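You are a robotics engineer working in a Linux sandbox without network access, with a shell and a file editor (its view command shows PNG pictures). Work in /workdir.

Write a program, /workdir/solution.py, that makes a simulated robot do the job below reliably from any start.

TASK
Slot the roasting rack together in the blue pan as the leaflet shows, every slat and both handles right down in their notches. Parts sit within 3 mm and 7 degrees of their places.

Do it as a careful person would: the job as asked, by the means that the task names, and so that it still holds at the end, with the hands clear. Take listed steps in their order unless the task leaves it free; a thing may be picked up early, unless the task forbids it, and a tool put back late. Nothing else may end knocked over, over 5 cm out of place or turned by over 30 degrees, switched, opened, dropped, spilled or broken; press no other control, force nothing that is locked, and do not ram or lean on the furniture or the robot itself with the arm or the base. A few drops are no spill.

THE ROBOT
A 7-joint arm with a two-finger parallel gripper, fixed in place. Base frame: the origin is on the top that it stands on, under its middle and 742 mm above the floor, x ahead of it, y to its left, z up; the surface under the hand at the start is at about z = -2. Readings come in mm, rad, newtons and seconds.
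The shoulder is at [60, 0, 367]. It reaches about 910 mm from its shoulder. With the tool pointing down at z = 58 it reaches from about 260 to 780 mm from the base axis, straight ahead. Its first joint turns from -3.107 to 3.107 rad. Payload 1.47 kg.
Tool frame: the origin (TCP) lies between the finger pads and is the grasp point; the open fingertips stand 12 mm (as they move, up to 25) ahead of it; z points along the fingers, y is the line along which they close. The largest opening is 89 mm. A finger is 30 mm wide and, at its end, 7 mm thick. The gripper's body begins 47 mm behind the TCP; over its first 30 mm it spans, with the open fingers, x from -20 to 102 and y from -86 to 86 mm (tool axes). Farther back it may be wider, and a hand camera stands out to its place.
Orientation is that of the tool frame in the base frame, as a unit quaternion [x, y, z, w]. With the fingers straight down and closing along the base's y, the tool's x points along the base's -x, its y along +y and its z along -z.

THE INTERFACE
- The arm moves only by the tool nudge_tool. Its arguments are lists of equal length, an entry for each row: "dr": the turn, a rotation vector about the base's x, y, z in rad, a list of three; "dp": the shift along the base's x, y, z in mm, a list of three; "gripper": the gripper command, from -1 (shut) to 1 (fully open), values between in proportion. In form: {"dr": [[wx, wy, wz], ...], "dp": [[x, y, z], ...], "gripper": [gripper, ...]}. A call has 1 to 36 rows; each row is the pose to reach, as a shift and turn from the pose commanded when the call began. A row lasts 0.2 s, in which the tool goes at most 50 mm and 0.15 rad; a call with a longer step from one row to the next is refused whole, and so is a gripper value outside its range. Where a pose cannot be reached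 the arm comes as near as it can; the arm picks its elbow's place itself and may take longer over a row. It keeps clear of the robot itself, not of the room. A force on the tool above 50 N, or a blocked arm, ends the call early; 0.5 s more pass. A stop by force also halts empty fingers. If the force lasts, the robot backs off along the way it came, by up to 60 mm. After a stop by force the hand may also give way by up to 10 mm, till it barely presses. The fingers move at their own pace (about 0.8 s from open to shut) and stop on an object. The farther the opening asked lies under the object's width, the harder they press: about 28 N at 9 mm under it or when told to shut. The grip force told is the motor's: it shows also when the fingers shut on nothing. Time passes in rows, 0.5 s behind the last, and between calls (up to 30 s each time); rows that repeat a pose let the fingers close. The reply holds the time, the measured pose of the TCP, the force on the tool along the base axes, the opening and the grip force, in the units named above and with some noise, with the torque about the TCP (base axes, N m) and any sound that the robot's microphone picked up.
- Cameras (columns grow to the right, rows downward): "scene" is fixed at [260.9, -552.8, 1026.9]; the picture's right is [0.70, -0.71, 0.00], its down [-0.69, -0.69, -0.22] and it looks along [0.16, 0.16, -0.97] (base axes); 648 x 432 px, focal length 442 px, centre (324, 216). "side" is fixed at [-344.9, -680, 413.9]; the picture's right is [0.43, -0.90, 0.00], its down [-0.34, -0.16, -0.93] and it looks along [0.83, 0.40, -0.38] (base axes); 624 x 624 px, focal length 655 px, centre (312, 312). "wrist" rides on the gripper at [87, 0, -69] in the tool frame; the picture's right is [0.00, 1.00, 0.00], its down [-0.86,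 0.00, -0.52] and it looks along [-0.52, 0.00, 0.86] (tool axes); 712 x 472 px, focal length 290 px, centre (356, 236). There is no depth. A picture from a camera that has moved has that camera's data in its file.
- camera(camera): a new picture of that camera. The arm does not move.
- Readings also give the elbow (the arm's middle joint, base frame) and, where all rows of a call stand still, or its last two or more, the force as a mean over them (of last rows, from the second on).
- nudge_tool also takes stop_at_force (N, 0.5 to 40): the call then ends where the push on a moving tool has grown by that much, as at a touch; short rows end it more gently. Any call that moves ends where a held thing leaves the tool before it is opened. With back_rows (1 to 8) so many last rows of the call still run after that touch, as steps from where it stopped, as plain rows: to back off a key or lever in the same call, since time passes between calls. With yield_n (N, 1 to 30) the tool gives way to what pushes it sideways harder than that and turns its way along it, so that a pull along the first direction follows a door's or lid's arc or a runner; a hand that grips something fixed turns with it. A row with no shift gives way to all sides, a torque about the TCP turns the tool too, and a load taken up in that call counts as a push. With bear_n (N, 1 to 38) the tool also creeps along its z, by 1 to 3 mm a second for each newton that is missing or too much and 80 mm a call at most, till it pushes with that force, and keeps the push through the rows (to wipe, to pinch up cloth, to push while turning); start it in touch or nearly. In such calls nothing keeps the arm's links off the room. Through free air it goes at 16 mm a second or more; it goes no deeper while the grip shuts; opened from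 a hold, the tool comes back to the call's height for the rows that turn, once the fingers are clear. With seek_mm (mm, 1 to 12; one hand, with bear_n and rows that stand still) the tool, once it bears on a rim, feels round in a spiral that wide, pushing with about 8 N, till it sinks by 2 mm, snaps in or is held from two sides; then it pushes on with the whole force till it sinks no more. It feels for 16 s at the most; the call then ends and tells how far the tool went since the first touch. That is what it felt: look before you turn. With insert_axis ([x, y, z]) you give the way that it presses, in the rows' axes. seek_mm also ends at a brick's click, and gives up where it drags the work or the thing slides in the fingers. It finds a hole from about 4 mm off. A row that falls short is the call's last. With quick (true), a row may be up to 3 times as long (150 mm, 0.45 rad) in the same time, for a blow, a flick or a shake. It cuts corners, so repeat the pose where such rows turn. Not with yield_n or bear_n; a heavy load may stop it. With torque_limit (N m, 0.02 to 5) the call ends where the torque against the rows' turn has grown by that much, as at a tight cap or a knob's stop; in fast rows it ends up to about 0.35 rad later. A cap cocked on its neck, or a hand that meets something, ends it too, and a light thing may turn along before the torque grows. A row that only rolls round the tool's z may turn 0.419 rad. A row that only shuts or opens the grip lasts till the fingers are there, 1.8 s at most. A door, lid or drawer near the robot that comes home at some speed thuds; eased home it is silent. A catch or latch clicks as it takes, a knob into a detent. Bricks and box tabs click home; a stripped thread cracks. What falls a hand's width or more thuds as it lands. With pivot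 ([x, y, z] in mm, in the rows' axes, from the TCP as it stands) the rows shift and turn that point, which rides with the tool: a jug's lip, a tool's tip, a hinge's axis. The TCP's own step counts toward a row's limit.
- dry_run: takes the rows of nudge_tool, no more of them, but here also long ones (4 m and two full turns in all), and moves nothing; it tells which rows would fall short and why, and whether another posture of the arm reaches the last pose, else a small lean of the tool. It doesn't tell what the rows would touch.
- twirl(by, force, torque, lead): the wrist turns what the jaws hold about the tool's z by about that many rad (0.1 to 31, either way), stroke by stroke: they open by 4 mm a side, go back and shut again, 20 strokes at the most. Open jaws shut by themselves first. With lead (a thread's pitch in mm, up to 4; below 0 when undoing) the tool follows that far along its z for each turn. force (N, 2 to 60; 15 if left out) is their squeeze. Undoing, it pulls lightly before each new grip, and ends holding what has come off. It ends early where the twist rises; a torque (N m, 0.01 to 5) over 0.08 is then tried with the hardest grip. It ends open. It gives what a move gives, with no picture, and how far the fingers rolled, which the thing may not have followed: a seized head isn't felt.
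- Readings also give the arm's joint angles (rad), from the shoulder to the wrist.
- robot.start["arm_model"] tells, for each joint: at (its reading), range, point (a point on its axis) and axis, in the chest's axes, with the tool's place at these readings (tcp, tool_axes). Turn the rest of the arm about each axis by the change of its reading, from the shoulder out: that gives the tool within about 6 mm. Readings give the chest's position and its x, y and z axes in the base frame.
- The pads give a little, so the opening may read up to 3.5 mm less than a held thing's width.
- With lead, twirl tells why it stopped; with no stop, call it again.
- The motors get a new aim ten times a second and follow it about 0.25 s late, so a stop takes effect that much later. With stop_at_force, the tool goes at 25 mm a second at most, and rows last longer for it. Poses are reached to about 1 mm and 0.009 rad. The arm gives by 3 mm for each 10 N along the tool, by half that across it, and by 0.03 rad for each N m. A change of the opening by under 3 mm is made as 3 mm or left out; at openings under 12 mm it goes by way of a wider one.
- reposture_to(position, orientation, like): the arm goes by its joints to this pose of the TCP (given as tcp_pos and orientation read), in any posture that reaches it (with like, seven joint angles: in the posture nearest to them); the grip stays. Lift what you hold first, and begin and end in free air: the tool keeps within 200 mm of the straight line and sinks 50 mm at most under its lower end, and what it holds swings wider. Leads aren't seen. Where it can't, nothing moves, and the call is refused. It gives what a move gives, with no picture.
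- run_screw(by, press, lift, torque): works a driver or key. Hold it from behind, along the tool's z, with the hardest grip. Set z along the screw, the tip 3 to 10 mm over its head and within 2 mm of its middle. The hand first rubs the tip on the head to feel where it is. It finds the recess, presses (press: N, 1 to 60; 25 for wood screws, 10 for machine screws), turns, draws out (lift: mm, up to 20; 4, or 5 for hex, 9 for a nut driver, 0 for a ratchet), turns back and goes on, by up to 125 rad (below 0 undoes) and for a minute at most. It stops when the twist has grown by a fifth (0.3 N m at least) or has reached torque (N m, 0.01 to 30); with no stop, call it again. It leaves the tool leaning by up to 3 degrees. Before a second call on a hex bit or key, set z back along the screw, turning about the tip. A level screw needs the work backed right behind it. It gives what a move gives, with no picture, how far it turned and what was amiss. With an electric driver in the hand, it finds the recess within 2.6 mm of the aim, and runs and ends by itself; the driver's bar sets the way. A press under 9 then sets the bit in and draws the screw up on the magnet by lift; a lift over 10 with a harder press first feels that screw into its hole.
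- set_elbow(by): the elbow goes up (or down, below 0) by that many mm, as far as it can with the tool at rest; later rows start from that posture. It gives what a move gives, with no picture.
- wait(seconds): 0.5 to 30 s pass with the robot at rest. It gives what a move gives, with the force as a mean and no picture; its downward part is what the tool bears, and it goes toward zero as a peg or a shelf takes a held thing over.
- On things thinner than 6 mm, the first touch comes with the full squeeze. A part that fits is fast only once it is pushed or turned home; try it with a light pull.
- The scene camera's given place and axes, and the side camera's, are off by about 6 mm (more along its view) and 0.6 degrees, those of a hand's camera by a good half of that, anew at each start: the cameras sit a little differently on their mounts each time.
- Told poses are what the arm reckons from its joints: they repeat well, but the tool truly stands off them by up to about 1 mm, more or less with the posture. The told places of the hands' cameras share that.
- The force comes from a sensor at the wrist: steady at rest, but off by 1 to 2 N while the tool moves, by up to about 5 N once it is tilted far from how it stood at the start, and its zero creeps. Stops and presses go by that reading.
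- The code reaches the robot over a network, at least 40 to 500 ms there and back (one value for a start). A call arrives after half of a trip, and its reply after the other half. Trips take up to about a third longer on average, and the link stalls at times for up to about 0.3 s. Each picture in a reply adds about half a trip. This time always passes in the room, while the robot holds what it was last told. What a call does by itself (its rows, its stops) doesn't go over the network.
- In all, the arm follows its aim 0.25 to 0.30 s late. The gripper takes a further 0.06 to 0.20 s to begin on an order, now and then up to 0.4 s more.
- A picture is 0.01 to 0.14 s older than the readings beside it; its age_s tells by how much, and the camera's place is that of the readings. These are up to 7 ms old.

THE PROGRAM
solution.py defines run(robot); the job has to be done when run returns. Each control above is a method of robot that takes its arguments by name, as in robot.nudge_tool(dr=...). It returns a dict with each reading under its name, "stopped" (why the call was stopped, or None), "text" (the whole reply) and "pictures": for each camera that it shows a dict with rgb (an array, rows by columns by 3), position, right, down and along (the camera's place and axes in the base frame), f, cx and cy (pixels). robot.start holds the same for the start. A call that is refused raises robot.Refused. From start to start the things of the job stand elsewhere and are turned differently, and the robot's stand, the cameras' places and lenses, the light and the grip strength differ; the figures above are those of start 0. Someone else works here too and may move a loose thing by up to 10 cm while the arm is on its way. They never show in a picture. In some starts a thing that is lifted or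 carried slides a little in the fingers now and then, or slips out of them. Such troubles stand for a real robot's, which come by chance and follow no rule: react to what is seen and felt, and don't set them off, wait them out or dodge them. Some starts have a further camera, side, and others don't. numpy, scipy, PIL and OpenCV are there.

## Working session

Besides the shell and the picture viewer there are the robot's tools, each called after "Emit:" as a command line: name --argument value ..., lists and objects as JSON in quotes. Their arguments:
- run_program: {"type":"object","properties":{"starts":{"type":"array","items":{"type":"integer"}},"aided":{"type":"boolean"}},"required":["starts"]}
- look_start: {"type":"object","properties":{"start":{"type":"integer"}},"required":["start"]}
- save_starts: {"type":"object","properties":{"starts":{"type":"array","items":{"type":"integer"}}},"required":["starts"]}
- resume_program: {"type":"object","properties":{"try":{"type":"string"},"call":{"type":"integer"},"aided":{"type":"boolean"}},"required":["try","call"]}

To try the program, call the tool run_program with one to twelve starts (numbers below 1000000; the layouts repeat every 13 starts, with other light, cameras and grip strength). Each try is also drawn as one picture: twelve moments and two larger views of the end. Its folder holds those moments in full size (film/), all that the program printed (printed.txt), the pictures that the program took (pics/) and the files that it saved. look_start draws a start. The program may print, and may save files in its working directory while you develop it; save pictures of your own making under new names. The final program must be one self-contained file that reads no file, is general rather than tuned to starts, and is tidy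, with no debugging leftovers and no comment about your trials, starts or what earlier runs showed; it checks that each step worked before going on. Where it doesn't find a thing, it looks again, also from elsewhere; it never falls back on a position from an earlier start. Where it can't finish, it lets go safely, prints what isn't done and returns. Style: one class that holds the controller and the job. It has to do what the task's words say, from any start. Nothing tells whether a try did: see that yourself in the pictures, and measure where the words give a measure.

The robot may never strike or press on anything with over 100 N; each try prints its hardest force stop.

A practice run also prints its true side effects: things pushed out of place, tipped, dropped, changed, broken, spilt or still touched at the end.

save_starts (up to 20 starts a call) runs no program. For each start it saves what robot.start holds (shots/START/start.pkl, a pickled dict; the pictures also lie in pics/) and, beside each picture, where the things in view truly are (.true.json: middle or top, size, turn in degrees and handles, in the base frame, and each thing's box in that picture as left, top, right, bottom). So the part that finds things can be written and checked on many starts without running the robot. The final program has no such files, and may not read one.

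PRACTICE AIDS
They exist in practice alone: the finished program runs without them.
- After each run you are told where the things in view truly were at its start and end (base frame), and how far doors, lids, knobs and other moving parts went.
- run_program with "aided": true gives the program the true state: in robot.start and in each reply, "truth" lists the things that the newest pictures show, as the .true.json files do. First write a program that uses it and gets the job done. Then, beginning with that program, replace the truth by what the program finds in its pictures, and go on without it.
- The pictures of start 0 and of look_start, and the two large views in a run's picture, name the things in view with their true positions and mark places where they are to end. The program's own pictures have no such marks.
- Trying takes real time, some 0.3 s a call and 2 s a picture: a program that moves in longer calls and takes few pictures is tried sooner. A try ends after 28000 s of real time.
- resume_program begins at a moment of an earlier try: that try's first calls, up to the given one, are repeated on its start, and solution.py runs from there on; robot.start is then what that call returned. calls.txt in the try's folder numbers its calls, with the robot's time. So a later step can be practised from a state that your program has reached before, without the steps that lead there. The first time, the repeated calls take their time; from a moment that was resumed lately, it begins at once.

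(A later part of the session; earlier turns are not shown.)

```bash
cd /workdir && sed -n 960,1400p sol.py
```

```text
                pose = shifted(pose, [0, -16 * lean, 0])
            return pose
        self.vacate(slot, expected)
        raise Astray("a %s is not in its slot" % kind.name)

    def take(self, kind, pose, foot):
        """Grips an upright part from just above it and lifts it. False if that misses."""
        point, rot = self.grip_pose(kind, pose, foot)
        self.jaws = kind.jaws
        self.move(point + UP * (kind.crown + FINGERTIP - kind.grip + 12), rot, step=20, dwell=1)
        if not self.move(point, step=5, stop_at_force=8):
            self.set_jaws(0.0)
            self.note('grip', self.reading['opening'], self.reading['ft_force'], self.tool()[0] - point)  # DEV
            if self.grips(kind.thick):
                self.held = kind
                self.move(point + UP * 25, step=6)
                self.move(self.grip_pose(kind, pose, self.headroom())[0], step=20)
                return True
            self.set_jaws(kind.jaws)
        self.move(point + UP * 65, step=20)
        return False

    def board_of(self, kind):
        return self.slat_board if kind is SLAT else self.plate_board

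    def vacate(self, slot, pose):
        """A part counts as loose from leaving its slot till it is seated."""
        slot.kind = None
        self.loose.append(pose)

    def pick(self, kind):
        """Lifts that part of a kind out of its board which stands nearest to the pan."""
        board = self.board_of(kind)
        toward = np.sign(relative(board.pose, self.pan.pose)[1])
        slot = max((slot for slot in board.slots if slot.kind is kind),
                   key=lambda slot: toward * slot.y)
        for _ in range(4):
            pose = self.sight_part(board, slot)
            self.vacate(slot, pose)
            if self.take(kind, pose, BOARD_TOP):
                return
            slot.kind = kind
            self.loose.pop()
        self.vacate(slot, pose)
        raise Astray("a %s is not where the fingers shut" % kind.name)

    def line_up(self, seat):
        """Carries the part over its seat, with a close look at the pan's rim on the way."""
        kind = seat.kind
        ahead = RIM_HALF[kind is PLATE] - 8 - self.camera_ahead() - self.off_grip[0]
        for _ in range(4):
            point, rot = self.grip_pose(kind, self.seat_pose(seat), seat.at[2] + 50)
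            self.travel(point + ahead * rot[:, 0], rot, self.headroom() + kind.grip)
            if self.fit_rim([self.look()], (8, 4, 2)):
                self.move(*self.grip_pose(kind, self.seat_pose(seat), seat.at[2] + 45), step=25)
                return
            self.inspect(self.pan)
        raise Unfinished("a %s cannot be lined up with the pan" % kind.name)

    def headroom(self):
        """The height at which a carried part's lower edge clears everything."""
        handle_in = any(seat.done and seat.kind is HANDLE for seat in self.seats)
        return HEADROOM + 38 * handle_in

    def wiggle(self, reach):
        """Rubs the held part to and fro under a light push, so that it drops into its joints."""
        middle, rot = np.array([*self.aim[:2], self.tool()[0][2] - 2.0]), self.aim_rot
        strokes = np.sin(np.arange(1, 9) * np.pi / 4)
        shifts = [np.zeros(3)] + [reach * stroke * rot @ heading(angle)
                                  for angle in np.radians([0, 90, 45, 135]) for stroke in strokes]
        self.follow([(middle + shift, rot) for shift in shifts])

    def feel_for_notches(self, height, highest):
        """Sets a handle down at places side by side till it sinks into the plates' notches, for
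        rubbing would only swing it aside. Tells how far the hand stays above that height."""
        across = self.aim_rot[:, 1]
        middle, inward = self.aim, across * np.sign((self.pan.pose - self.aim)[:2] @ across[:2])
        for shift in 2.4 * np.array([1, -1, 0, 2, 3, -2, -3]):
            clear = height + max(highest, HANDLE.entry) + 14
            self.move(np.array([*self.aim[:2], clear]), step=10)
            self.move(np.array([*(middle + shift * inward)[:2], clear]))
            gap = self.lower_to(height - 6, 6) - 6
            self.note('!! peck', shift, gap)  # DEV
            if -4.5 < gap < max(highest - 5, HANDLE.entry - 4):
                return gap
            highest = max(highest, gap)
        self.move(self.aim + UP * 50, step=10)
        self.lay_aside()
        raise Astray("a handle missed its notches")

    def work_in(self, seat):
        """Lowers the held part into its joints till it sinks no more. Tells how far the hand
        stays above its goal, which it also does when the part has sagged in the fingers."""
        height = self.table + seat.at[2] + seat.kind.grip + self.off_grip[2]
        tare = self.load()
        self.move(np.array([*self.aim[:2], height + seat.kind.entry + 4]), step=4, stop_at_force=4)
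        gap = self.lower_to(height - 3, 6) - 3
        self.note('first gap', gap)  # DEV
        if seat.kind is HANDLE and not -2.2 < gap < HANDLE.entry - 4:
            gap = self.feel_for_notches(height, gap)
        reaches = [3.0, 5.0]
        while gap > 2.0 and reaches:
            self.wiggle(reaches[0])
            before, gap = gap, self.lower_to(height - 3, 6) - 3
            self.note('!! wiggle', reaches[0], before, gap)  # DEV
            if before - gap < 1.5:
                reaches = reaches[1:] if gap > 6 else []
        self.move(np.array([*self.aim[:2], self.tool()[0][2] - 1.0]))
        for _ in range(3):
            strain = self.load() - tare
            give = np.clip(0.3 * strain[:3] * [1, 1, 0], -1.0, 1.0)
            twist = np.clip(GIVE_TURN * strain[5], -0.008, 0.008)
            self.note('strain', strain[:3] @ self.aim_rot, strain[3:] @ self.aim_rot)  # DEV
            if np.linalg.norm(give) < 0.4 and abs(twist) < 0.003:
                break
            self.move(self.aim + give, turn(UP * twist) @ self.aim_rot)
        return gap

    def insert(self, seat):
        """Sets the held part into its seat and lets go. True if it is right down."""
        self.line_up(seat)
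        self.work_in(seat)
        self.let_go(seat)
        return all(self.press_home(seat, *probe) for probe in seat.kind.probes)

    def over(self, seat, along=0.0, aside=0.0):
        """The tool's pose with the fingertips a little above the part in a seat."""
        pose = self.seat_pose(seat)
        height = seat.at[2] + seat.kind.crown + FINGERTIP + 14
        return self.world(pose, [along, aside, height]), upright(pose[2])

    def let_go(self, seat):
        self.forget_hold()
        self.set_jaws(seat.kind.thick + 11)
        rise = seat.kind.crown + FINGERTIP - seat.kind.grip + 12
        self.move(np.array([*self.aim[:2], max(self.aim[2] + rise, self.over(seat)[0][2])]), step=12)

    def press_home(self, seat, along, height):
        """Presses on the part's upper edge with one fingertip, or with the other if that finds
        nothing. True if the edge is as low as it should be."""
        home = self.table + seat.at[2] + height + FINGERTIP
        self.jaws = 0.0
        for aside in (3.5, -3.5):
            point, rot = self.over(seat, along, aside)
            point[2] = max(point[2], self.aim[2])
            self.move(point, rot, dwell=2)
            gap = self.lower_to(home - 4, 10) - 4
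            self.note('pressed' if abs(gap) < 2 else '!! pressed', gap)  # DEV
            self.move(point, step=12)
            if gap > -3.0:
                return gap < 2.0
        return False

    def straighten(self, seat):
        """Looks whether a seated handle leans in its notches. If so, the fingers close in on
        its red grip, short of squeezing it, so that it settles upright."""
        for _ in range(6):
            self.jaws = HANDLE.jaws
            point, rot = self.over(seat, RIM_HALF[0] - 10 - self.camera_ahead())
            self.travel(within(point, NEAREST, farthest(point[2])), rot, height=0.0)
            view = self.look()
            if not self.fit_rim([view], (6, 2)):
                view = self.inspect(self.pan)
            pose = self.seat_pose(seat)
            offset = self.red_offset(view, pose, seat.at[2])
            self.note('upright', offset)  # DEV
            if offset is not None and abs(offset) < 3.0:
                return
            self.note('!! pinch', offset)  # DEV
            red, rot = self.grip_pose(HANDLE, pose, seat.at[2])
            rots = [rot @ turn([lean, 0, 0]) for lean in sorted(np.arange(-8, 9) * 0.08, key=abs)]
            rot = next((rot for rot in rots if reachable(red - 45 * rot[:, 2], rot)), None)
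            if rot is None:
                break
            self.travel(red - 45 * rot[:, 2], rot, height=170.0)
            if not self.move(red - 10 * rot[:, 2], step=5, stop_at_force=8):
                self.jaws = HANDLE.thick + 2.5
                self.move(self.aim, dwell=5)
                self.set_jaws(HANDLE.thick + 11)
            self.move(red - 45 * rot[:, 2], step=12)
        raise Unfinished("a handle does not stand upright")

    def fit_part(self, seat):
        """Brings a part into its seat, and fetches it again wherever else it ends up."""
        for _ in range(8):
            try:
                if self.loose:
                    self.retrieve(seat.kind)
                else:
                    self.pick(seat.kind)
                seat.done = self.insert(seat)
            except Astray as trouble:
                self.note('!! slipped', seat.kind.name)  # DEV
                print("Looking for it: %s." % trouble)
            if seat.done:
                self.loose.pop()
                return
        raise Unfinished("a %s does not go into its place" % seat.kind.name)

    # ---------------------------------------------------------------- finding a fallen part

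    def standing_parts(self):
        """The kind, pose and foot height of each part that stands on a board or in the pan."""
        parts = [(slot.kind, shifted(thing.pose, [0, slot.y, 0]), BOARD_TOP)
                 for thing in self.things for slot in thing.slots if slot.kind]
        return parts + [(seat.kind, shifted(self.pan.pose, [*seat.at[:2], seat.yaw]), seat.at[2])
                        for seat in self.seats if seat.done]

    def cover(self, view, solids, grow=0):
        """The pixels that convex solids cover in a view."""
        mask = np.zeros(view.warm.shape, np.uint8)
        for solid in solids:
            pixels = self.project(view, solid)
            pixels = pixels[np.abs(pixels).max(1) < 5000]
            if len(pixels):
                cv2.fillConvexPoly(mask, cv2.convexHull(np.round(pixels).astype(np.int32)), 1)
        kernel = np.ones((2 * abs(grow) + 1,) * 2, np.uint8)
        return (cv2.dilate if grow > 0 else cv2.erode)(mask, kernel) > 0

    def known_parts(self, view):
        """The pixels where standing parts don't look like the ground that they mirror."""
        solids = []
        for kind, pose, foot in self.standing_parts():
            depth = kind.top[1] if kind is PLATE else 2
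            for side in (-1, 1):
                spots = [(0, kind.top[0]), (side * (kind.half + 12), kind.top[1])]
                solids.append(self.world(pose, [(x, y, foot + max(0, z - drop)) for x, z in spots
                                                for y in (-3, 3) for drop in (0, depth)]))
            if kind is HANDLE:
                solids.append(self.world(pose, [(x, y * width, foot + z) for x in (-54, 54)
                                                for width, z in ((3, 22), (11, 52), (11, 66))
                                                for y in (-1, 1)]))
        return self.cover(view, solids, 1)

    def over_table(self, view):
        """The pixels that show open table, or things of the job on it."""
        place, axes = self.camera_pose(view)
        pixels = np.dstack(np.indices(view.warm.shape)[::-1]) - view.centre
        rays = pixels @ axes[:, :2].T / view.focal + axes[:, 2]
        rays /= np.maximum(-rays[..., 2:], 0.1)
        return np.all([self.room(place + rays * (place[2] - self.table - height)) > 4
                       for height in (0, 30)], axis=0)

    def mark_strange(self, view, kind):
        """Adds the cue "strange": 1 on steel or red that no standing part explains, -1 on bare
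        wood and bare pan, and 0 where there is no telling."""
        rim = outline(RIM_HALF, 20, corner=12)[0]
        pan = [self.world(self.pan.pose, np.vstack([rim, rim + UP * RIM_HEIGHT]))]
        in_pan, on_wood = self.cover(view, pan, -4), self.over_table(view) & ~self.cover(view, pan, 3)
        known = self.known_parts(view)
        size = int(1.5 * view.focal * kind.top[1] / (view.place[2] - self.table - 40))
        disc = cv2.getStructuringElement(cv2.MORPH_ELLIPSE, (size, size))

        def ground(cue, region):
            shown = region & ~known & np.isfinite(cue)
            filled = np.where(shown, cue, np.median(np.append(cue[shown], 0))).astype(np.float32)
            return cv2.morphologyEx(cv2.blur(filled, (7, 7)), cv2.MORPH_CLOSE, disc)

        strange = np.zeros_like(view.warm)
        for region, tint, dark_worth in ((on_wood, view.warm, 0.5), (in_pan, -view.warm, 0.0)):
            full = ground(tint, region)
            contrast = (0.45 * full - tint) / 0.14
            if kind is PLATE:
                darkness = (ground(view.light, region) - view.light - 0.6) / 0.25
                contrast = np.maximum(contrast, np.minimum(darkness, dark_worth))
            strange += region * np.nan_to_num(contrast).clip(-1, 1) * (full / 0.08 - 1.75).clip(0, 1)
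        strange = np.fmax(strange, np.clip(-3 - view.yellow / 0.15, -1, 1))
        strange[known & (strange > 0)] = 0
        view.strange = strange

    @staticmethod
    def mark_edges(view):
        """Adds the cue "edges": strength times cosine and sine of twice the gradient's angle."""
        shades = cv2.GaussianBlur(np.log(view.rgb + 20), (0, 0), 0.9)
        down, right = np.nan_to_num(np.gradient(shades, axis=(0, 1)))
        doubled = ((right + 1j * down) ** 2).sum(2)
        strength = np.sqrt(np.abs(doubled)) + 1e-6
        doubled /= strength * (cv2.GaussianBlur(strength, (0, 0), 2.5) + 0.04)
        view.edges = np.dstack([doubled.real, doubled.imag])

    def area_shown(self, view, patches, origins, rots):
        """For each of many poses, how much of the table a part hides where it should. Steel
        that mirrors the table looks like wood, and counts neither way."""
        points, normals, dull = patches
        eye = self.camera_pose(view)[0]
        spots = origins[:, None] + points @ rots.swapaxes(1, 2)
        facing = np.einsum("ni,nij->nj", eye - origins, rots) @ normals.T - (points * normals).sum(1)
        depth = np.maximum(eye[2] - spots[..., 2], 100)
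        shown = np.maximum(0, facing) / depth
        skyward = 2 * shown * (rots[:, 2] @ normals.T) / (normals ** 2).sum(1)
        shown *= np.clip((skyward - 0.7) / 0.6, dull, 1) * ((eye[2] - self.table) / depth) ** 2
        return (shown * np.nan_to_num(self.sample(view, "soft_strange", spots))).sum(1)

    def edges_shown(self, view, rim, origins, rots):
        """For each of many poses, how much of a part's outline the view shows as edges."""
        points, normals = rim
        rays = np.einsum("ni,nij->nj", self.camera_pose(view)[0] - origins, rots)[:, None] - points
        rays /= np.linalg.norm(rays, axis=2, keepdims=True)
        facing = (rays * normals).sum(2)
        crease = np.clip(np.minimum(1.2 * facing, 8 * np.abs(rays[..., 1])), 0, 1) ** 2
        total = 0
        for side, weight in ((1.5, np.where(facing > 0, crease, 1)), (-1.5, facing > 0)):
            faces = origins + side * np.sign(rays[:, :1, 1]) * rots[:, :, 1]
            spots = faces[:, None] + points @ rots.swapaxes(1, 2)
            run = np.gradient(self.project(view, spots) @ [1, 1j], axis=1)
            cue = np.nan_to_num(self.sample(view, "soft_edges", spots)) @ [1, -1j]
            total -= (weight * (cue * (run / (np.abs(run) + 0.1)) ** 2).real).mean(1)
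        return total

    def evidence(self, views, kind, origins, rots, scale):
        """How well all views agree with a part at each of many poses, judged at that scale."""
        step = 2.0 if scale < 0.5 else 4.0 if scale < 2.0 else 12.0
        patches, rim = skin(kind, max(step, 4.0)), contour(kind, step)
        totals = np.array([self.area_shown(view, patches, origins, rots) for view in views])
        if scale < 3.0:
            totals += [130 * kind.top[0] * self.edges_shown(view, rim, origins, rots)
                       for view in views]
        spots = origins[:, None] + contour(kind, 20.0)[0] @ rots.swapaxes(1, 2)
        lowest = self.height_over_floor(spots).min(1)
        agreed = 300 * np.sinh(np.arcsinh(totals / 300).mean(0))
        return agreed - 5 * kind.top[0] * np.abs(lowest - np.clip(lowest, -scale, 70))

    @staticmethod
    def soften(views, scale):
        for view in views:
            lenient = np.maximum(view.strange, -np.clip(1 - 0.25 * scale ** 2, 0.15, 1))
            view.soft_strange = cv2.GaussianBlur(lenient, (0, 0), 0.6 * scale)
            view.soft_edges = cv2.GaussianBlur(view.edges, (0, 0), 0.6 * scale)

    def improve(self, views, kind, origins, rots, scales):
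        """Lets each pose climb toward more evidence, by random steps of falling size."""
        count, tries, dice = len(origins), 24, self.dice
        for scale in scales:
            self.soften(views, scale)
            for _ in range(4):
                steps = dice.normal(size=(tries, count, 6)) * (dice.random((tries, count, 6)) < 0.5)
                steps[0] = 0
                steps = steps.reshape(-1, 6) * scale * [2.5, 1, 1, 2 / kind.top[1], 0.012, 0.012]
                old = np.tile(rots, (tries, 1, 1))
                new = old @ turn(steps[:, 3:])
                pivots = np.outer(dice.choice([0, 0.5, 1], len(old)), UP * kind.crown)
                moved = (np.tile(origins, (tries, 1)) + np.einsum("nij,nj->ni", old - new, pivots)
                         + np.einsum("nij,nj->ni", old, steps[:, :3]))
                scores = self.evidence(views, kind, moved, new, scale)
                best = scores.reshape(tries, count).argmax(0) * count + np.arange(count)
                origins, rots, scores = moved[best], new[best], scores[best]
        order = np.argsort(-scores)
        return origins[order], rots[order], scores[order]

    def notches_shown(self, views, part, height):
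        """How strongly the views show a slat's two notches at that height."""
        xs, zs = np.arange(-8, 8.1, 0.5), height + np.arange(-1.5, 2.0)
        total = 0.0
        for view, end in product(views, (-PLATE_AT, PLATE_AT)):
            points = part.origin + grid(end + xs, zs, 0.0)[..., [0, 2, 1]] @ part.rot.T
            shades = np.log(self.sample(view, "rgb", points) + 20).mean(1)
            middle = shades[10:-10]
            odd = ((middle - shades[:-20]) * (middle - shades[20:])).sum(1)
            total += np.sqrt(np.nan_to_num(odd).clip(0, 1).max())
        return total

    def locate(self, kind, views, near):
        """The pose in space of a part that lies about near that pose, or None."""
        for view in views:
            self.mark_strange(view, kind)
            self.mark_edges(view)
        self.soften(views, 8.0)
        origins, rots = [], []
        for roll in np.arange(12) * np.pi / 6:
            wide = self.dice.choice([0.4, 1.0, 2.0], (4000, 1))
            scatter = self.dice.normal(size=(2, 4000, 3))
            places = [*near[:2], self.table + 28] + scatter[0] * wide * [45, 45, 14]
            angles = [near[2], 0, roll] + scatter[1] * wide ** [2, 1, 0] * [0.2, 0.06, 0]
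            turns = Rotation.from_euler("ZYX", angles).as_matrix()
            places -= turns[:, :, 2] * kind.crown / 2
            best = np.argsort(-self.evidence(views, kind, places, turns, 8.0))[:3]
            origins.append(places[best])
            rots.append(turns[best])
        origins, rots, _ = self.improve(views, kind, np.vstack(origins), np.vstack(rots),
                                        (7, 5.5, 4, 3, 2.5))
        origins, rots, _ = self.improve(views, kind, origins[:14], rots[:14], (2.5, 2, 1.5))
        origins = np.vstack([origins[:3], origins[:3] + rots[:3, :, 2] * kind.top[0]])
        rots = np.vstack([rots[:3], rots[:3] * [1, -1, -1]])
        origins, rots, scores = self.improve(views, kind, origins, rots, np.geomspace(1.4, 0.15, 7))
        self.note("located", scores.round(), np.degrees(np.arccos(rots[:, 2, 2])).round())  # DEV
        part = SimpleNamespace(kind=kind, origin=origins[0], rot=rots[0])
        outlined = np.mean([self.edges_shown(view, contour(kind, 2.0), origins, rots)[0]
                            for view in views])
        part.score = scores[0], outlined  # DEV
        self.note("outlined", outlined)  # DEV
        if kind is SLAT:
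            low, high = (self.notches_shown(views, part, height) for height in (3, BAR_HEIGHT - 3))
            part.notch = low, high  # DEV
            self.note("notches", low, high)  # DEV
            if high > low + 0.5 * part.rot[2, 2]:
                part.origin, part.rot = part.origin + part.rot[:, 2] * BAR_HEIGHT, part.rot * [1, -1, -1]
        return part if scores[0] > 2000 and outlined > 0.6 else None

    def search(self, kind):
        """Looks for a stray part from all sides: where it was last, then on the pan and boards."""
        self.jaws = MAX_OPENING
        for near in self.loose[::-1] + [thing.pose for thing in self.things]:
            point = within([*near[:2], self.table + 165], EASY_REACH[0], farthest(165))
            views = []
            first = 1 if lean_and_twist(self.aim, self.aim_rot)[1] > 0 else -1
            for twist in first * np.linspace(2.2, -2.2, 4):
                self.travel(point, upright(bearing(point) - twist), height=0.0)
                views.append(self.look())
            for thing in self.things:
                if np.linalg.norm((thing.pose - near)[:2]) < 260:
                    if not self.find_again(thing, *views) or (thing is self.pan
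                                                              and not self.fit_rim(views)):
                        self.inspect(thing)
            part = self.locate(kind, views, near)
            if part:
                middle = part.origin + part.rot[:, 2] * kind.crown / 2
                self.loose[-1] = pose_along(middle, part.rot[:, 0])
                return part
        raise Unfinished("a fallen %s is not to be found" % kind.name)

    # ---------------------------------------------------------------- picking a fallen part up

    def holders(self):
        """The blocks on the boards and the sockets in the pan, two for each part."""
        holders = [SimpleNamespace(pose=shifted(board.pose, [0, slot.y, 0]), floor=BOARD_TOP,
                                   height=board.block_height, span=(BLOCK_AT - 7, BLOCK_AT + 7),
                                   empty=not slot.kind)
                   for board in self.things[1:] for slot in board.slots]
        return holders + [SimpleNamespace(pose=shifted(self.pan.pose, [*seat.at[:2], seat.yaw]),
                                          floor=PAN_FLOOR, height=PLATE.entry, span=(85.0, 114.0),
                                          empty=not seat.done) for seat in self.seats[:2]]

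    def lanes(self, kind):
        """The strips of bare floor on which a part can lie flat."""
        if kind is PLATE:
            return [SimpleNamespace(pose=self.pan.pose + [0, 0, np.pi / 2], floor=PAN_FLOOR)]
        slots = self.plate_board.slots
        return [SimpleNamespace(pose=shifted(self.plate_board.pose, [0, (a.y + b.y) / 2, 0]),
                                floor=BOARD_TOP)
                for a, b in zip(slots, slots[1:]) if not (a.kind or b.kind)]
```

```bash
cd /workdir && sed -n 1400,1843p sol.py
```

```text
    def obstacles(self, part=None):
        """Points on the pan's rim, the boards' edges, the holders and the standing parts; with
        a part, only those near the line that it lies along."""
        points = [self.world(self.pan.pose, outline(np.subtract(RIM_HALF, inset), 80)[0]
                             + UP * RIM_HEIGHT) for inset in (0, 5)]
        points += [self.world(board.pose, outline(board.half, 70)[0] + UP * (BOARD_TOP - 3.6))
                   for board in self.things[1:]]
        points += [self.world(pose, skin(kind, 4.0)[0] + UP * foot)
                   for kind, pose, foot in self.standing_parts()]
        for holder in self.holders():
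            tops = grid(np.outer((-1, 1), np.linspace(*holder.span, 4)).ravel(),
                        np.linspace(-HOLDER_HALF, HOLDER_HALF, 4), holder.floor + holder.height)
            points.append(self.world(holder.pose, tops.reshape(-1, 3)))
        points = np.vstack(points)
        if part is None:
            return points
        return points[np.linalg.norm((points - part.origin) @ part.rot[:, 1:], axis=1) < 150]

    def height_over_floor(self, points):
        """How far points are above the table, the board or the pan's floor beneath them."""
        heights = points[..., 2] - self.table
        for thing in self.things:
            inside = (np.abs(relative(thing.pose, points)[..., :2]) < thing.half).all(-1)
            heights = heights - inside * (PAN_FLOOR if thing is self.pan else BOARD_TOP)
        return heights

    def way_to_floor(self, point, rot, opening):
        """How far the hand can go ahead till a fingertip meets the floor."""
        tips = grid((-15, 15), np.outer((-1, 1), opening / 2 + np.array([0, 7])).ravel(),
                    fingertip(opening)).reshape(-1, 3)
        return self.height_over_floor(point + tips @ rot.T).min() / -rot[2, 2]

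    def crowding(self, point, rot):
        """A cost for the bulk of the hand being over things that aren't known."""
        bulges = np.array([[102, 0, -60], [-75, 0, -90], [0, 80, -70], [0, -80, -70]])
        return 0.2 * np.clip(-self.room(point + bulges @ rot.T), 0, 60).max()

    @staticmethod
    def tool_axes_along(part, leans, pitches=(0.0,)):
        """Orientations of the tool with its x axis along a part, and how much each is tilted."""
        for ahead in (part.rot[:, 0], -part.rot[:, 0]):
            across = np.cross(-UP, ahead) / np.hypot(*ahead[:2])
            rot = np.column_stack([ahead, across, np.cross(ahead, across)])
            for lean, pitch in product(leans, pitches):
                yield rot @ turn([lean, pitch, 0]), np.hypot(lean, pitch)

    @staticmethod
    def section(part, along, rot):
        """A cut through a part as the tool meets it: its middle, its width, how far past the
        middle the fingertips must and may go, and a cost for what shutting them will do."""
        kind, rise = part.kind, part.rot[:, 2] @ rot
        if kind is HANDLE:
            middle = part.origin + part.rot @ [along, 0, RED_HEIGHT]
            return middle, kind.thick, 4.0, FINGERTIP, 10 * np.arccos(-rise[2])
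        height = np.interp(abs(along) + 15, (0, kind.half), kind.top)
        middle = part.origin + part.rot @ [along, 0, height / 2]
        _, width, depth = np.abs(rise) * (height - kind.thick)
        slope = np.degrees(np.arcsin(np.clip(-rise[2], -1, 1)))
        cost = np.interp(slope, (-60, -40, -20, -12, -8, 12, 25, 40, 60, 90),
                         (30, 40, 55, 40, 12, 10, 25, 15, 3, 0))
        if abs(slope) < 52:
            return middle, width + kind.thick, depth / 2 - 1, depth / 2 + 6, cost
        deepest = kind.crown + FINGERTIP - kind.grip - 1.5
        return middle, width + kind.thick, 6 - depth / 2, deepest - depth / 2, cost

    def heights_of(self, part):
        """How high a stray part's outline is above the table."""
        return contour(part.kind, 10.0)[0] @ part.rot[2] + part.origin[2] - self.table

    def plan_grasp(self, part, obstacles, margin=0.5):
        """The best way to take a stray part, by its middle if possible, with the hand keeping
        that far off the obstacles. None if there is none."""
        kind, plans = part.kind, []
        leeways = [(4, 4), (4, 1.5), (1.5, 4), (1.5, 1.5)] + [(8, 8)] * (kind is HANDLE)
        stations = [0.0]
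        if kind is not PLATE or self.heights_of(part).max() > BOARD_TOP:
            stations += [side * station for station in kind.stations for side in (1, -1)]
        for rot, lean in self.tool_axes_along(part, (0, 0.08, -0.08, 0.25, -0.25, 0.45, -0.45)):
            rise = part.rot[:, 2] @ rot
            roll = np.arctan2(-rise[1], -rise[2])
            later = min(cost for cost, _ in self.walls(roll)) if kind is HANDLE else 0
            for along, (left, right) in product(stations, leeways):
                middle, width, least, most, cost = self.section(part, along, rot)
                cost += later + 40 * lean + 0.3 * abs(along) + 40 * (abs(along) > 30)
                cost += np.interp(left + right, (3, 8, 16), (15, 0, -4))
                jaws = max(width + left + right, 12.5)
                aside = np.sign(left - right) * ((jaws - width) / 2 - min(left, right))
                point = middle + rot @ [0, aside, -fingertip(jaws)]
                floor = self.way_to_floor(point, rot, jaws)
                for depth in np.unique(np.minimum([least + 3, (least + most) / 2, most], floor)):
                    goal, spare = point + depth * rot[:, 2], depth - least
                    room = clearance(goal, rot, jaws, obstacles) if spare >= 0 else 0
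                    if room > margin:
                        plans.append(SimpleNamespace(
                            point=goal, rot=rot, jaws=jaws, roll=roll, middle=middle,
                            along=along * np.sign(rot[:, 0] @ part.rot[:, 0]),
                            by_end=abs(along) > 30, spare=spare, grounded=depth == floor,
                            cost=cost + strain(goal, rot) + self.crowding(goal, rot)
                            + 6 * max(0, 3 - room) + 12 * max(0, 2 - spare) + (most - depth) / 2))
        return min((plan for plan in plans if plan.cost < np.inf), key=lambda plan: plan.cost,
                   default=None)

    def seize(self, part, grasp, obstacles):
        """Shuts the fingers on a stray part and lifts it out. False if that doesn't work."""
        kind, down = part.kind, grasp.rot[:, 2]
        self.note('seize', grasp.point, np.degrees(lean_and_twist(grasp.point, grasp.rot)[0]), grasp.jaws, grasp.along, np.degrees(grasp.roll), grasp.spare, grasp.cost)  # DEV
        self.jaws = grasp.jaws
        self.travel(grasp.point - 70 * down, grasp.rot, height=165.0)
        self.move(grasp.point - 35 * down, step=12)
        self.move(grasp.point + 3 * grasp.grounded * down, step=3, stop_at_force=4)
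        self.note('down', (self.tool()[0] - grasp.point) @ grasp.rot, self.reading['ft_force'])  # DEV
        if (grasp.point - self.tool()[0]) @ down < grasp.spare + 1.5:
            self.set_jaws(0.0)
            self.note('shut', self.reading['opening'], self.reading['ft_force'])  # DEV
            if self.grips(kind.thick, grasp.jaws - kind.thick):
                sunk = (grasp.middle - self.tool()[0]) @ down
                height = sunk + (RED_HEIGHT if kind is HANDLE else kind.crown / 2) - 2
                self.held, self.off_grip = kind, np.array([grasp.along, 0, height - kind.grip])
                start, lift = self.aim, 10 if kind is PLATE and grasp.by_end else 50
                if not (self.move(start + self.way_out(part, obstacles), step=4, stop_at_force=12)
                        or self.move(self.aim + UP * lift, step=5, stop_at_force=12)):
                    return True
                self.move(start, step=5, stop_at_force=20)
                self.forget_hold()
            self.set_jaws(grasp.jaws)
        self.move(self.aim - 70 * down, step=15)
        return False

    @staticmethod
    def way_out(part, obstacles):
        """A first lift that also draws a lying part from under whatever hangs over it."""
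        if abs(part.rot[2, 2]) > 0.95:
            return UP * 12
        points = part.origin + contour(part.kind, 4.0)[0] @ part.rot.T
        across = np.cross(UP, part.rot[:, 0])
        above = obstacles[:, None, 2] > points[:, 2] + 3

        def cost(shift):
            apart = np.linalg.norm((obstacles[:, None] - points - shift * across)[above, :2], axis=1)
            return 0.1 * abs(shift) - apart.min(initial=4.0)

        return min((0, 5, -5, 10, -10, 16, -16), key=cost) * across + UP * 12

    def take_neighbour(self, part):
        """Takes, in place of a stray part, one of its kind that stands in the way."""
        kind, board = part.kind, self.board_of(part.kind)
        stray = part.origin + skin(kind, 4.0)[0] @ part.rot.T
        for slot in board.slots:
            pose = shifted(board.pose, [0, slot.y, 0])
            if slot.kind is not kind or np.abs(relative(pose, stray)[:, 1]).min() > 20:
                continue
            self.vacate(slot, pose)
            other = SimpleNamespace(kind=kind, origin=self.world(pose, UP * BOARD_TOP),
                                    rot=turn(UP * pose[2]))
            obstacles = np.vstack([self.obstacles(other), stray])
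            grasp = self.plan_grasp(other, obstacles, margin=-1.5)
            self.note('!! neighbour', grasp and grasp.cost)  # DEV
            if grasp and not grasp.by_end and self.seize(other, grasp, obstacles):
                return grasp
            slot.kind = kind
            self.loose.pop()
        return None

    def pushes(self, part, way, obstacles):
        """Ways for the shut fingers to push a part that far along: cost, start, end, orientation."""
        ahead = np.sign(way) * part.rot[:, 0] * [1, 1, 0]
        for (rot, tilt), share, aside in product(
                self.tool_axes_along(part, (0, 0.2, -0.2), (0, 0.3, -0.3)), (0.1, 0.5, 0.9), (0, 5, -5)):
            behind = [-np.sign(way) * (part.kind.half + 24), 0, share * part.kind.top[1]]
            start = part.origin + part.rot @ behind + rot @ [0, aside, 7 - FINGERTIP]
            path = start + np.outer(np.linspace(0, abs(way) + 9, 4), ahead)
            path[:, 2] += max(0, *(1 - self.way_to_floor(point, rot, 0.0) for point in path))
            room = min(clearance(point, rot, 0.0, obstacles) for point in path)
            cost = (40 * tilt + abs(aside) + 8 * abs(share - 0.5) + 30 * max(0, 2 - room)
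                    + max(strain(point, rot) for point in path) + self.crowding(start, rot))
            yield cost, path[0], path[-1], rot

    def shove(self, part, obstacles):
        """Pushes a part along its length, so that an end comes free to be taken."""
        plans = []
        for way in (35, -35, 50, -50, 70, -70, 90, -90):
            ahead = part.rot[:, 0] * [1, 1, 0]
            moved = SimpleNamespace(kind=part.kind, origin=part.origin + way * ahead, rot=part.rot)
            grasp = self.plan_grasp(moved, obstacles)
            tip = moved.origin + np.sign(way) * part.kind.half * ahead
            if grasp:
                plans += [(cost + grasp.cost + max(0, -self.room(tip[None])[0]), *push)
                          for cost, *push in self.pushes(part, way, obstacles) if cost < np.inf]
        if not plans:
            raise Unfinished("the fingers cannot get at a fallen %s" % part.kind.name)
        _, start, end, rot = min(plans, key=lambda plan: plan[0])
        self.note('!! shove', (end - start) @ rot, _)  # DEV
        self.jaws = 0.0
        self.travel(start + UP * 70, rot, height=165.0)
        self.move(start, step=5, stop_at_force=5)
        self.move(self.aim + end - start, step=5, stop_at_force=10)
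        self.move(self.aim + 0.05 * (start - end))
        self.move(self.aim - 70 * rot[:, 2], step=15)

    def make_room(self, part):
        """Slides the pan and the boards away from a part that lies on the table among them."""
        row = (self.plate_board.pose - self.slat_board.pose) * [1, 1, 0]
        row *= 30 / np.linalg.norm(row)
        self.rearrange([(thing, thing.pose + np.sign((thing.pose - part.origin) @ row) * row)
                        for thing in self.things], 12.0)

    def hover_at(self, places, aside, alongs=(0, 10, -10, 24, -24)):
        """Carries the held part over the handiest of some places, that far toward the tool's y
        from its middle. Tells the place and where the tool is with its fingertips on the floor."""
        opening = self.reading["opening"] + 6
        obstacles, plans = self.obstacles(), []
        for place, flip, along in product(places, (0, np.pi), alongs):
            pose = place.pose + [0, 0, flip]
            point = self.world(pose, [self.off_grip[0] + along, -aside,
                                      place.floor + fingertip(opening)])
            rot = upright(pose[2])
            room = min(clearance(point + share * aside * rot[:, 1], rot, opening, obstacles)
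                       for share in (0, -1))
            tips = point + grid([0], (-opening / 2, opening / 2), fingertip(opening))[0] @ rot.T
            swing = np.linalg.norm(turn_between(self.aim_rot, rot))
            way = np.linalg.norm((point - self.aim)[:2])
            cost = (strain(point, rot) + 0.1 * way + 3 * swing + abs(along)
                    + 25 * max(0, 3 - room) + 12 * self.height_over_floor(tips).max())
            plans.append((cost, place, point, rot, way + 150 * swing > 110))
        cost, place, point, rot, far = min(plans, key=lambda plan: plan[0], default=[np.inf] * 5)
        if cost == np.inf:
            raise Unfinished("there is no place to lay a fallen %s down" % self.held.name)
        self.note('place', point, cost)  # DEV
        self.travel(np.array([*point[:2], max(self.aim[2], point[2] + 45)]), rot,
                    (far or self.held is not SLAT) * (self.headroom() + 45))
        return place, point

    def loosen(self, slack):
        self.forget_hold()
        self.set_jaws(max(self.reading["opening"] + slack, 13.0))

    def lay_aside(self, roll=0.0):
        """Lays the held part on its side, where there is room to take it afresh. One end of a
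        handle's red grip goes on a block, so that the fingers can reach well past it."""
        kind, topple = self.held, False
        if kind is HANDLE and abs(roll) > 0.5:
            _, point = self.hover_at(self.lanes(kind), -25 * np.sign(roll), (29, -29))
        elif self.grips(kind.thick):
            _, point = self.hover_at(self.lanes(kind), -kind.top[1] / 2 - 1.5)
            topple = True
        else:
            _, point = self.hover_at([holder for holder in self.holders() if holder.empty], 0.0)
        self.lower_to(point[2] - 3, 4)
        self.loosen(6)
        if topple:
            self.move(np.array([*self.aim[:2], max(self.aim[2], point[2] + 0.6 * kind.crown)]))
            self.move(self.aim + 11 * self.aim_rot[:, 1], step=4, stop_at_force=10)
        self.move(self.aim + UP * 60, step=12)

    def tug(self, side):
        """Drags a plate by one end, with its foot to that side, onto the nearest free place. It
        is too heavy to be lifted like this."""
        places = [holder for holder in self.holders()[:-2] if holder.empty] + self.lanes(PLATE)
        place = min(places, key=lambda place: np.linalg.norm((place.pose - self.loose[-1])[:2]))
        yaw = place.pose[2] + np.pi * (heading(place.pose[2]) @ self.aim_rot[:, 0] < 0)
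        goal = self.world([*place.pose[:2], yaw],
                          [self.off_grip[0], 5 * side, place.floor + FINGERTIP + 55])
        if not self.move(self.aim + (goal - self.aim) * [0.25, 0.25, 1], step=4, stop_at_force=8):
            self.move(goal, upright(yaw), step=4, stop_at_force=6)
        self.note('!! tug', self.reading['opening'], self.reading['ft_force'], goal - self.aim)  # DEV
        self.lower_to(goal[2] - 45, 3)
        self.loosen(6)
        self.move(self.aim + UP * 60, step=12)

    def stand_up(self, side):
        """Stands a part up that is held by its edges, with its foot to that side. It is laid on
        a holder, taken again with the fingertips right down, and let tip over the holder's
        shoulder. Then one finger pushes its foot under it while the other closes in."""
        kind, along = self.held, self.off_grip[0]
        tipping = 1.19 * kind.balance - kind.crown / 2
        holders = [h for h in self.holders() if h.empty and h.height >= kind.crown / 4]
        holder, point = self.hover_at(holders, side * (HOLDER_HALF + tipping))
        across = side * self.aim_rot[:, 1]
        self.move(self.aim - (0.19 * kind.balance + 7) * across)
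        self.lower_to(point[2] - 4, 4)
        self.loosen(5)
        point[2] += self.lower_to(point[2] - 4, 4) - 4
        self.move(np.array([*self.aim[:2], point[2] + 1.0]))
        self.set_jaws(0.0)
        self.note('regrip', self.reading['opening'], self.reading['ft_force'])  # DEV
        if self.grips(kind.crown):
            self.move(point + UP * 1.5, step=3)
            self.loosen(3.5)
            self.move(self.aim + 3 * across)
            self.move(self.aim - UP * 2.5, step=1.5)
            slopes = np.radians([48, 55, 68, 78, 85])
            behind = holder.height / np.tan(slopes)
            overhang = np.maximum(kind.crown * np.cos(slopes) - behind, 3) + 3
            for near, far in zip(behind[1:] + kind.thick, overhang):
                jaws = max(near + far, 12.5)
                self.move(point - UP * 0.5 + (near - jaws / 2 - tipping) * across, step=2)
                self.set_jaws(jaws)
            self.jaws = 0.0
            self.move(point + (1 - tipping) * across, dwell=3)
        self.note('flipped', self.reading['opening'], self.reading['ft_force'])  # DEV
        if self.grips(kind.thick):
            self.held, self.off_grip = kind, np.array([along, 0, FINGERTIP - kind.grip - 1])
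            self.move(self.aim + 3 * across + UP * 5, step=3)
        else:
            self.loosen(6)
        self.move(self.aim + UP * 55, step=8)

    def walls(self, roll):
        """The poses beside the plates' free ends against which a handle can be turned back
        from that roll in the fingers, each with its cost."""
        walls = []
        for seat in self.seats[-2:]:
            side = np.sign(seat.at[1])
            pose = shifted(self.pan.pose, [9, side * (PLATE.half + 1.5), np.pi * (side * roll < 0)])
            if not seat.done:
                cost = strain(self.world(pose, UP * 110), upright(pose[2]))
                walls.append((min(cost + 10, 100) * (abs(roll) > MAX_ROLL), pose))
        return walls

    def right_handle(self, roll):
        """Swings a handle that is held by its red grip till it hangs straight down: its lower
        edge rests against the plates' ends while the hand goes over it in an arc. The red grip
        rolls toward the fingertips on the way."""
        _, pose = min(self.walls(roll), key=lambda wall: wall[0])
        side, lean = np.sign(roll), np.clip(abs(roll) - 0.9, 0, 0.6)

        def station(share, push):
            angle = share * (abs(roll) - lean)
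            rot = upright(pose[2]) @ turn([side * share * lean, 0, 0])
            red = self.world(pose, [self.off_grip[0], side * (RED_HEIGHT * np.sin(angle) - push),
                                    52 + RED_HEIGHT * np.cos(angle)])
            return red - self.off_grip[2] * rot[:, 2], rot

        point, rot = station(1.0, -8.0)
        self.travel(point + UP * 40, rot, self.headroom() + 80)
        self.move(point, step=5, stop_at_force=8)
        for share in np.linspace(1, 0, int(abs(roll) / 0.15) + 2):
            stopped = self.move(*station(share, 2.0), step=4, stop_at_force=12)
            self.note('arc', share, stopped, self.reading['ft_force'], self.reading['torque'] @ self.aim_rot)  # DEV
        self.move(*station(0.0, -4.0))
        self.off_grip[2] += 4 * abs(roll)
        self.move(self.aim + UP * 50, step=12)

    def set_upright(self, grasp):
        """Gets a part that was seized upright in the hand, or lays it down for a better hold."""
        kind, roll = self.held, grasp.roll
        if kind is PLATE and grasp.by_end:
            self.tug(np.sign(roll))
        elif kind is not HANDLE:
            if grasp.by_end or (self.grips(kind.thick) and abs(roll) > np.pi / 2):
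                self.note('!! aside')  # DEV
                self.lay_aside()
            elif not self.grips(kind.thick):
                self.stand_up(np.sign(roll))
        elif abs(roll) <= MAX_ROLL:
            self.off_grip[1] = (RED_HEIGHT - 8) * np.sin(roll)
        elif abs(roll) < min(1.9, (FINGERTIP - self.off_grip[2] - 5.5) / 7):
            self.right_handle(roll)
        else:
            self.note('!! prop')  # DEV
            self.lay_aside(roll)

    def among_things(self, part):
        """Whether a stray part touches the table, within reach."""
        in_pan = (np.abs(relative(self.pan.pose, part.origin)[:2]) < RIM_HALF).all()
        return (self.heights_of(part).min() < 7 and not in_pan
                and radius(self.loose[-1]) < EASY_REACH[1])

    def retrieve(self, kind):
        """Gets a stray part back into the hand, upright."""
        widened = misses = 0
        for _ in range(14):
            part = self.search(kind)
            obstacles = self.obstacles(part)
            grasp = self.plan_grasp(part, obstacles, 0.5 + 1.5 * misses) if misses < 3 else None
            awkward = not grasp or grasp.by_end
            instead = awkward and self.take_neighbour(part)
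            if instead:
                self.set_upright(instead)
            elif widened < 2 and self.among_things(part) and (awkward or misses or grasp.cost > 42):
                widened, misses = widened + 1, 0
                self.note('!! room')  # DEV
                self.make_room(part)
            elif not grasp:
                misses = 0
                self.shove(part, obstacles)
            elif self.seize(part, grasp, obstacles):
                misses = 0
                self.set_upright(grasp)
            else:
                misses += 1
                self.note('!! missed')  # DEV
            if self.held:
                return
        raise Unfinished("a fallen %s could not be picked up" % kind.name)

    # ---------------------------------------------------------------- the job

    def build(self):
        self.survey()
        self.bring_into_reach()
        for seat in self.seats:
            self.fit_part(seat)
        self.put_back()
        for seat in self.seats[-2:]:
            self.straighten(seat)

    def put_back(self):
        """Undoes the sliding of the pan and the boards."""
        for _ in range(2):
            self.rearrange([(thing, thing.pose - thing.slid) for thing in self.things
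                            if thing.slid.any()], 12.0)

    def withdraw(self):
        """Lays down what the hand still holds, and lifts it clear."""
        with suppress(Unfinished, self.robot.Refused):
            if self.held:
                self.lay_aside()
        with suppress(Unfinished, self.robot.Refused):
            if self.held:
                self.lower_to(self.table + FINGERTIP, 4)
                self.loosen(10)
        with suppress(Unfinished, self.robot.Refused):
            self.move(np.array([*self.aim[:2], max(self.aim[2], self.table + CARRY_HEIGHT)]))

    def run(self):
        try:
            self.build()
            print("The rack is slotted together.")
        except (Unfinished, self.robot.Refused) as trouble:
            missing = [seat.kind.name for seat in self.seats if not seat.done]
            print("Not done: %s. Still to go in: %s." % (trouble, ", ".join(missing) or "nothing"))
            self.withdraw()
            with suppress(Unfinished, self.robot.Refused):
                self.put_back()
        self.withdraw()
        for thing in self.things:
            if np.linalg.norm(thing.slid[:2]) > 30:
                print("Not done: the %s is not back in its place." % thing.name)


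def run(robot):
    RackBuilder(robot).run()
```

```bash
cd /workdir && cat dev/wrap.py && cat dev/data.py && cat dev/ed.py && cat dev/drop.py && cat dev/one.py && cat dev/where.py && cat dev/lg
```

```text
# ======================= development wrapper =======================
import pickle, sys, time, traceback, base64, zlib, copy
np.set_printoptions(suppress=True, precision=2, linewidth=200)
RESUME = None
_print = print
def print(*a):
    if not str(a[0]).startswith('Looking'): _print(*a)
ENTRY = None


class Dev(RackBuilder):
    def __init__(self, robot):
        self.log, self.shots, self.states, self.calls = [], [], [], 0
        outer = self
        self.truths = []

        class Spy:
            start, Refused = robot.start, robot.Refused

            def __getattr__(self, name):
                def call(**k):
                    outer.calls += 1
                    r = getattr(robot, name)(**k)
                    outer.last_reply = r
                    outer.watch(r)
                    return r
                return call
        spy = Spy()
        if 'wrist' not in spy.start['pictures']:
            spy.start = {**spy.start, **spy.camera(camera='wrist')}
        super().__init__(spy)
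        self.t0 = time.process_time()

    def note(self, *words):
        def f(w):
            if isinstance(w, (float, np.floating)):
                return '%.2f' % w
            if isinstance(w, (list, tuple)):
                return '[' + ' '.join(f(x) for x in w) + ']'
            if isinstance(w, np.ndarray):
                return f(w.tolist())
            return str(w)
        self.log.append('%4d %6.1f ' % (self.calls, self.reading.get('clock', 0)) + ' '.join(f(w) for w in words))
        with open('log.txt', 'a') as o:
            o.write(self.log[-1] + '\n')

    def watch(self, r):
        if r.get('stopped') and 'as asked' not in r['stopped']:
            self.note('STOP', r['stopped'][:110])
        T = r.get('truth')
        if not T or 'tcp_pos' not in r:
            return
        self.truths.append((self.calls, r['tcp_pos'], r['orientation'], r['opening'], r['ft_force'], r['torque'], T))
        if not getattr(self, 'held', None):
            self.rel = None
        else:
            tcp = np.array(r['tcp_pos']); rot = Rotation.from_quat(r['orientation']).as_matrix()
            c = [t for t in T if t['name'].endswith(self.held.name)]
            if c:
                t = min(c, key=lambda t: np.linalg.norm((np.array(t['centre']) - tcp) @ rot * [.3, 1, 1]))
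                rel = np.array([*((np.array(t['centre']) - tcp) @ rot), t['tilt']])
                old = self.__dict__.get("rel")
                if old is None or np.abs(rel - old).max() > 1.6:
                    self.rel = rel
                    self.note('TRUE in hand' if old is None else 'TRUE SHIFT', rel, r['opening'])

    def truly(self, seat):
        T = self.truths[-1][-1] if self.truths else None
        pans = [t for t in T or [] if 'pan' in t['name']]
        if pans:
            want = self.world(self.pan.pose, seat.at + UP * {'plate': 33, 'slat': 11, 'handle': 32.5}[seat.kind.name])
            t = min([t for t in T if 'tilt' in t], key=lambda t: np.linalg.norm(t['centre'] - want))
            self.note('TRUE seat', (t['centre'] - want) @ turn(UP * (self.pan.pose[2] + seat.yaw)), t['tilt'], 'pan', pans[0]['centre'][:2] - self.pan.pose[:2])

    def state(self):
        skip = ('robot', 'log', 'shots', 'states', 'calls', 'last_reply', 'reading', 'surveys', 't0', 'room_map', 'truths')
        return pickle.dumps({k: v for k, v in self.__dict__.items() if k not in skip and not callable(v)})

    def look(self, camera='wrist'):
        view = super().look(camera)
        r = self.last_reply
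        pic = dict(r['pictures'][camera])
        pic['rgb'] = cv2.imencode('.png', np.asarray(pic['rgb']))[1]
        tag = sys._getframe(1).f_code.co_name
        self.note('LOOK', len(self.shots), tag, camera)
        self.shots.append(dict(tag=tag, cam=camera, pic=pic, last={k: v for k, v in self.reading.items() if k != 'pictures'},
                               truth=r.get('truth'), state=self.state(), call=self.calls))
        return view

    def fit_part(self, seat):
        if seat.done:
            return
        self.note('=== PART', [s is seat for s in self.seats].index(True), seat.kind.name)
        self.states.append((self.calls, self.state()))
        try:
            return super().fit_part(seat)
        finally:
            self.truly(seat)

    def search(self, kind):
        self.states.append((self.calls, self.state()))
        self.note('--- SEARCH', kind.name)
        part = super().search(kind)
        T = self.truths[-1][-1] if self.truths else None
        if T:
            c = part.origin + part.rot[:, 2] * {'plate': 33, 'slat': 11, 'handle': 32.5}[kind.name]
            t = min([t for t in T if t['name'].endswith(kind.name)], key=lambda t: np.linalg.norm(t['centre'] - c))
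            yaw = np.arctan2(part.rot[1, 0], part.rot[0, 0])
            self.note('TRUE part err', (c - t['centre']) @ turn(UP * yaw), 'yaw', (np.degrees(yaw) - t['yaw'] + 90) % 180 - 90, 'tilt', np.degrees(np.arccos(part.rot[2, 2])), t['tilt'], 'z', c[2] - self.table)
        return part

    def rearrange(self, *a, **k):
        self.note('=== REARRANGE')
        self.states.append((self.calls, self.state()))
        return super().rearrange(*a, **k)

    def restore(self, blob):
        self.__dict__.update(pickle.loads(blob))
        kinds = {k.name: k for k in (PLATE, SLAT, HANDLE)}
        for o in self.seats + self.slat_board.slots + self.plate_board.slots + [self]:
            for key, val in (vars(o).items() if o else ()):
                if getattr(val, 'name', None) in kinds:
                    setattr(o, key, kinds[val.name])

    def survey(self):
        if RESUME is None:
            return super().survey()
        self.restore(min((zlib.decompress(base64.b64decode(b)) for b in RESUME), key=lambda b: np.linalg.norm(pickle.loads(b)['aim'] - self.aim)))
        self.room_map = self.room_map.astype(float) if self.room_map is not None else np.full((9, 9), 50.0)
        self.slat_board.block_height, self.plate_board.block_height = 8.0, 12.0
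        if self.__dict__.pop('stray', False):
            self.loose = [self.last_seen]

    def bring_into_reach(self):
        if not self.loose:
            super().bring_into_reach()


def run(robot):
    d = Dev(robot)
    try:
        if ENTRY:
            ENTRY(d)
        else:
            d.run()
    except Exception:
        d.note(traceback.format_exc())
        print(traceback.format_exc()[-900:])
    print('calls', d.calls, 'clock', d.reading.get('clock'), 'cpu %.0f' % (time.process_time() - d.t0),
          '|', '; '.join(l[12:] for l in d.log if '!!' in l)[:700])
    pickle.dump(d.shots, open('shots.pkl', 'wb'))
    pickle.dump(d.states, open('states.pkl', 'wb'))
    pickle.dump(d.room_map, open('room.pkl', 'wb'))
    pickle.dump(d.truths, open('truths.pkl', 'wb'))
"""all recorded search tours"""
from loc import *
import os
KINDS={k.name:k for k in (PLATE,SLAT,HANDLE)}
def tours(run):
    S=load(run); f=f'/workdir/runs/{run}/room.pkl'
    if not os.path.exists(f):
        n=[i for i,s in enumerate(S) if s['tag']=='inspect'][1]
        b,_=at(S[n+1],False); b.surveys=[vw(b,s) for s in S[n-5:n+1]]; b.map_table(); pickle.dump(b.room_map,open(f,'wb'))
    room=pickle.load(open(f,'rb'))
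    S=[dict(s,room=room,run=run) for s in S if s['tag']=='search']
    for i in range(0,len(S)-3,4):
        yield S[i:i+4]
def prepare(T,loud=False):
    b,_=at(T[-1],loud); V=[vw(b,s) for s in T]
    kind=[s for s in b.seats if not s.done][0].kind
    b.room_map=T[0]['room']
    for thing in b.things:
        if np.linalg.norm((thing.pose-b.aim)[:2])<260 and b.find_again(thing,*V) and thing is b.pan: b.fit_rim(V)
    return b,V,kind
def tour(run,call): return [T for T in tours(run) if T[0]['call']>call][0]
def strange_im(v): return cv2.resize(np.dstack([v.strange*120+128,v.strange*120+128,np.clip(np.linalg.norm(v.edges,axis=2)*150,0,255)]).astype(np.uint8),None,fx=2,fy=2)
if __name__=='__main__':
    ims=[]
    for run,call in zip(sys.argv[1::2],sys.argv[2::2]):
        T=tour(run,int(call)); b,V,k=prepare(T,True)
        part=b.locate(k,V,b.last_seen); print(compare(part,T[-1]['truth']))
        ims+=[draw(b,v,s,part)[:760,200:1200] for v,s in zip(V,T)]+[strange_im(v)[:760,200:1200] for v in V]
    sheet(ims,4,'v/a.png',0.42)
import re
P='/workdir/sol.py'
def src(): return open(P).read()
def rep(a,b,n=1):
    s=src(); assert s.count(a)>=1,a; assert n==0 or s.count(a)==n,(s.count(a),a); open(P,'w').write(s.replace(a,b))
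def meth(name,new):
    """replace method `name` with the text new ('' deletes)"""
    s=src(); m=re.search(r'^    def %s\(.*?(?=^    def |^    @|^    # ---|^\S|\Z)'%name,s,re.S|re.M); assert m,name
    tail='\n\n' if s[m.end():].startswith('    ') else '\n\n\n'
    open(P,'w').write(s[:m.start()]+(new.strip('\n')+tail if new else '')+s[m.end():])
# practice only: lets parts fall on purpose, to exercise the recovery
CHANCE = dict(plate=0.6, slat=0.1, handle=0.9)
FAR = 0.15
_pick = Dev.pick
def _dropping_pick(self, kind):
    _pick(self, kind)
    rng = np.random.default_rng([int(abs(x) * 10) for x in self.robot.start['tcp_pos']] + [sum(s.done for s in self.seats), SEED])
    if rng.random() > CHANCE[kind.name]:
        return
    toward = (self.pan.pose - self.aim) * [1, 1, 0]
    far = rng.random() < FAR
    p = self.aim + self.aim_rot @ (rng.normal(size=3) * [4, 4, 0]) + (toward * rng.uniform(0.05, 1.1) if far else -UP * rng.uniform(0, 45))
    self.move(p, self.aim_rot @ turn(rng.normal(size=3) * [0.06, 0.02, 0.02]))
    self.note('!! DROP', kind.name, 'far' if far else '')
    self.set_jaws(kind.jaws + 8)
    self.forget_hold()
    self.move(self.aim + UP * 60)
    raise Astray('dropped')
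Dev.pick = _dropping_pick
SEED = 1
def ENTRY(d):
    d.survey()
    d.fit_part([s for s in d.seats if not s.done][0])
    d.withdraw()
"""python3 dev/where.py run..: true place of the stray at each search, in its board's frame"""
from data import *
def true_part(b,kind,truth):
    ts=[t for t in truth if t['name'].endswith(kind.name)]
    return max(ts,key=lambda t:t['tilt'])
if __name__=='__main__':
  for run in sys.argv[1:]:
    print(run)
    for T in tours(run):
        b,_=at(T[-1],False); kind=[s for s in b.seats if not s.done][0].kind; bd=b.board_of(kind)
        t=true_part(b,kind,sum([s['truth'] for s in T],[])); c=np.array(t['centre'])
        print('  ',T[0]['call'],kind.name,(relative(bd.pose,c)-UP*b.table).round(),'yaw %.0f'%((t['yaw']-np.degrees(bd.pose[2])+90)%180-90),'tilt',t['tilt'],'z',np.round(np.array(t['foot_top_z'])-b.table),'r %.0f'%radius(c),'board r %.0f'%radius(bd.pose),''.join(s.kind.name[0] if s.kind else '-' for s in bd.slots))
#!/bin/bash
# dev/lg run [from to]: condensed log
grep -v -E "located|notches|LOOK| rim | find | strain |TRUE in hand" /workdir/runs/$1/log.txt | awk -v a=${2:-0} -v b=${3:-99999} '$1+0>=a && $1+0<=b' | sed -E 's/^ *([0-9]+) +[0-9.]+/\1/; s/-?0\.00\b/0/g; s/([0-9]{2}\.[0-9])[0-9]/\1/g; s/\.0+\b//g' | cut -c1-${W:-150}
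```

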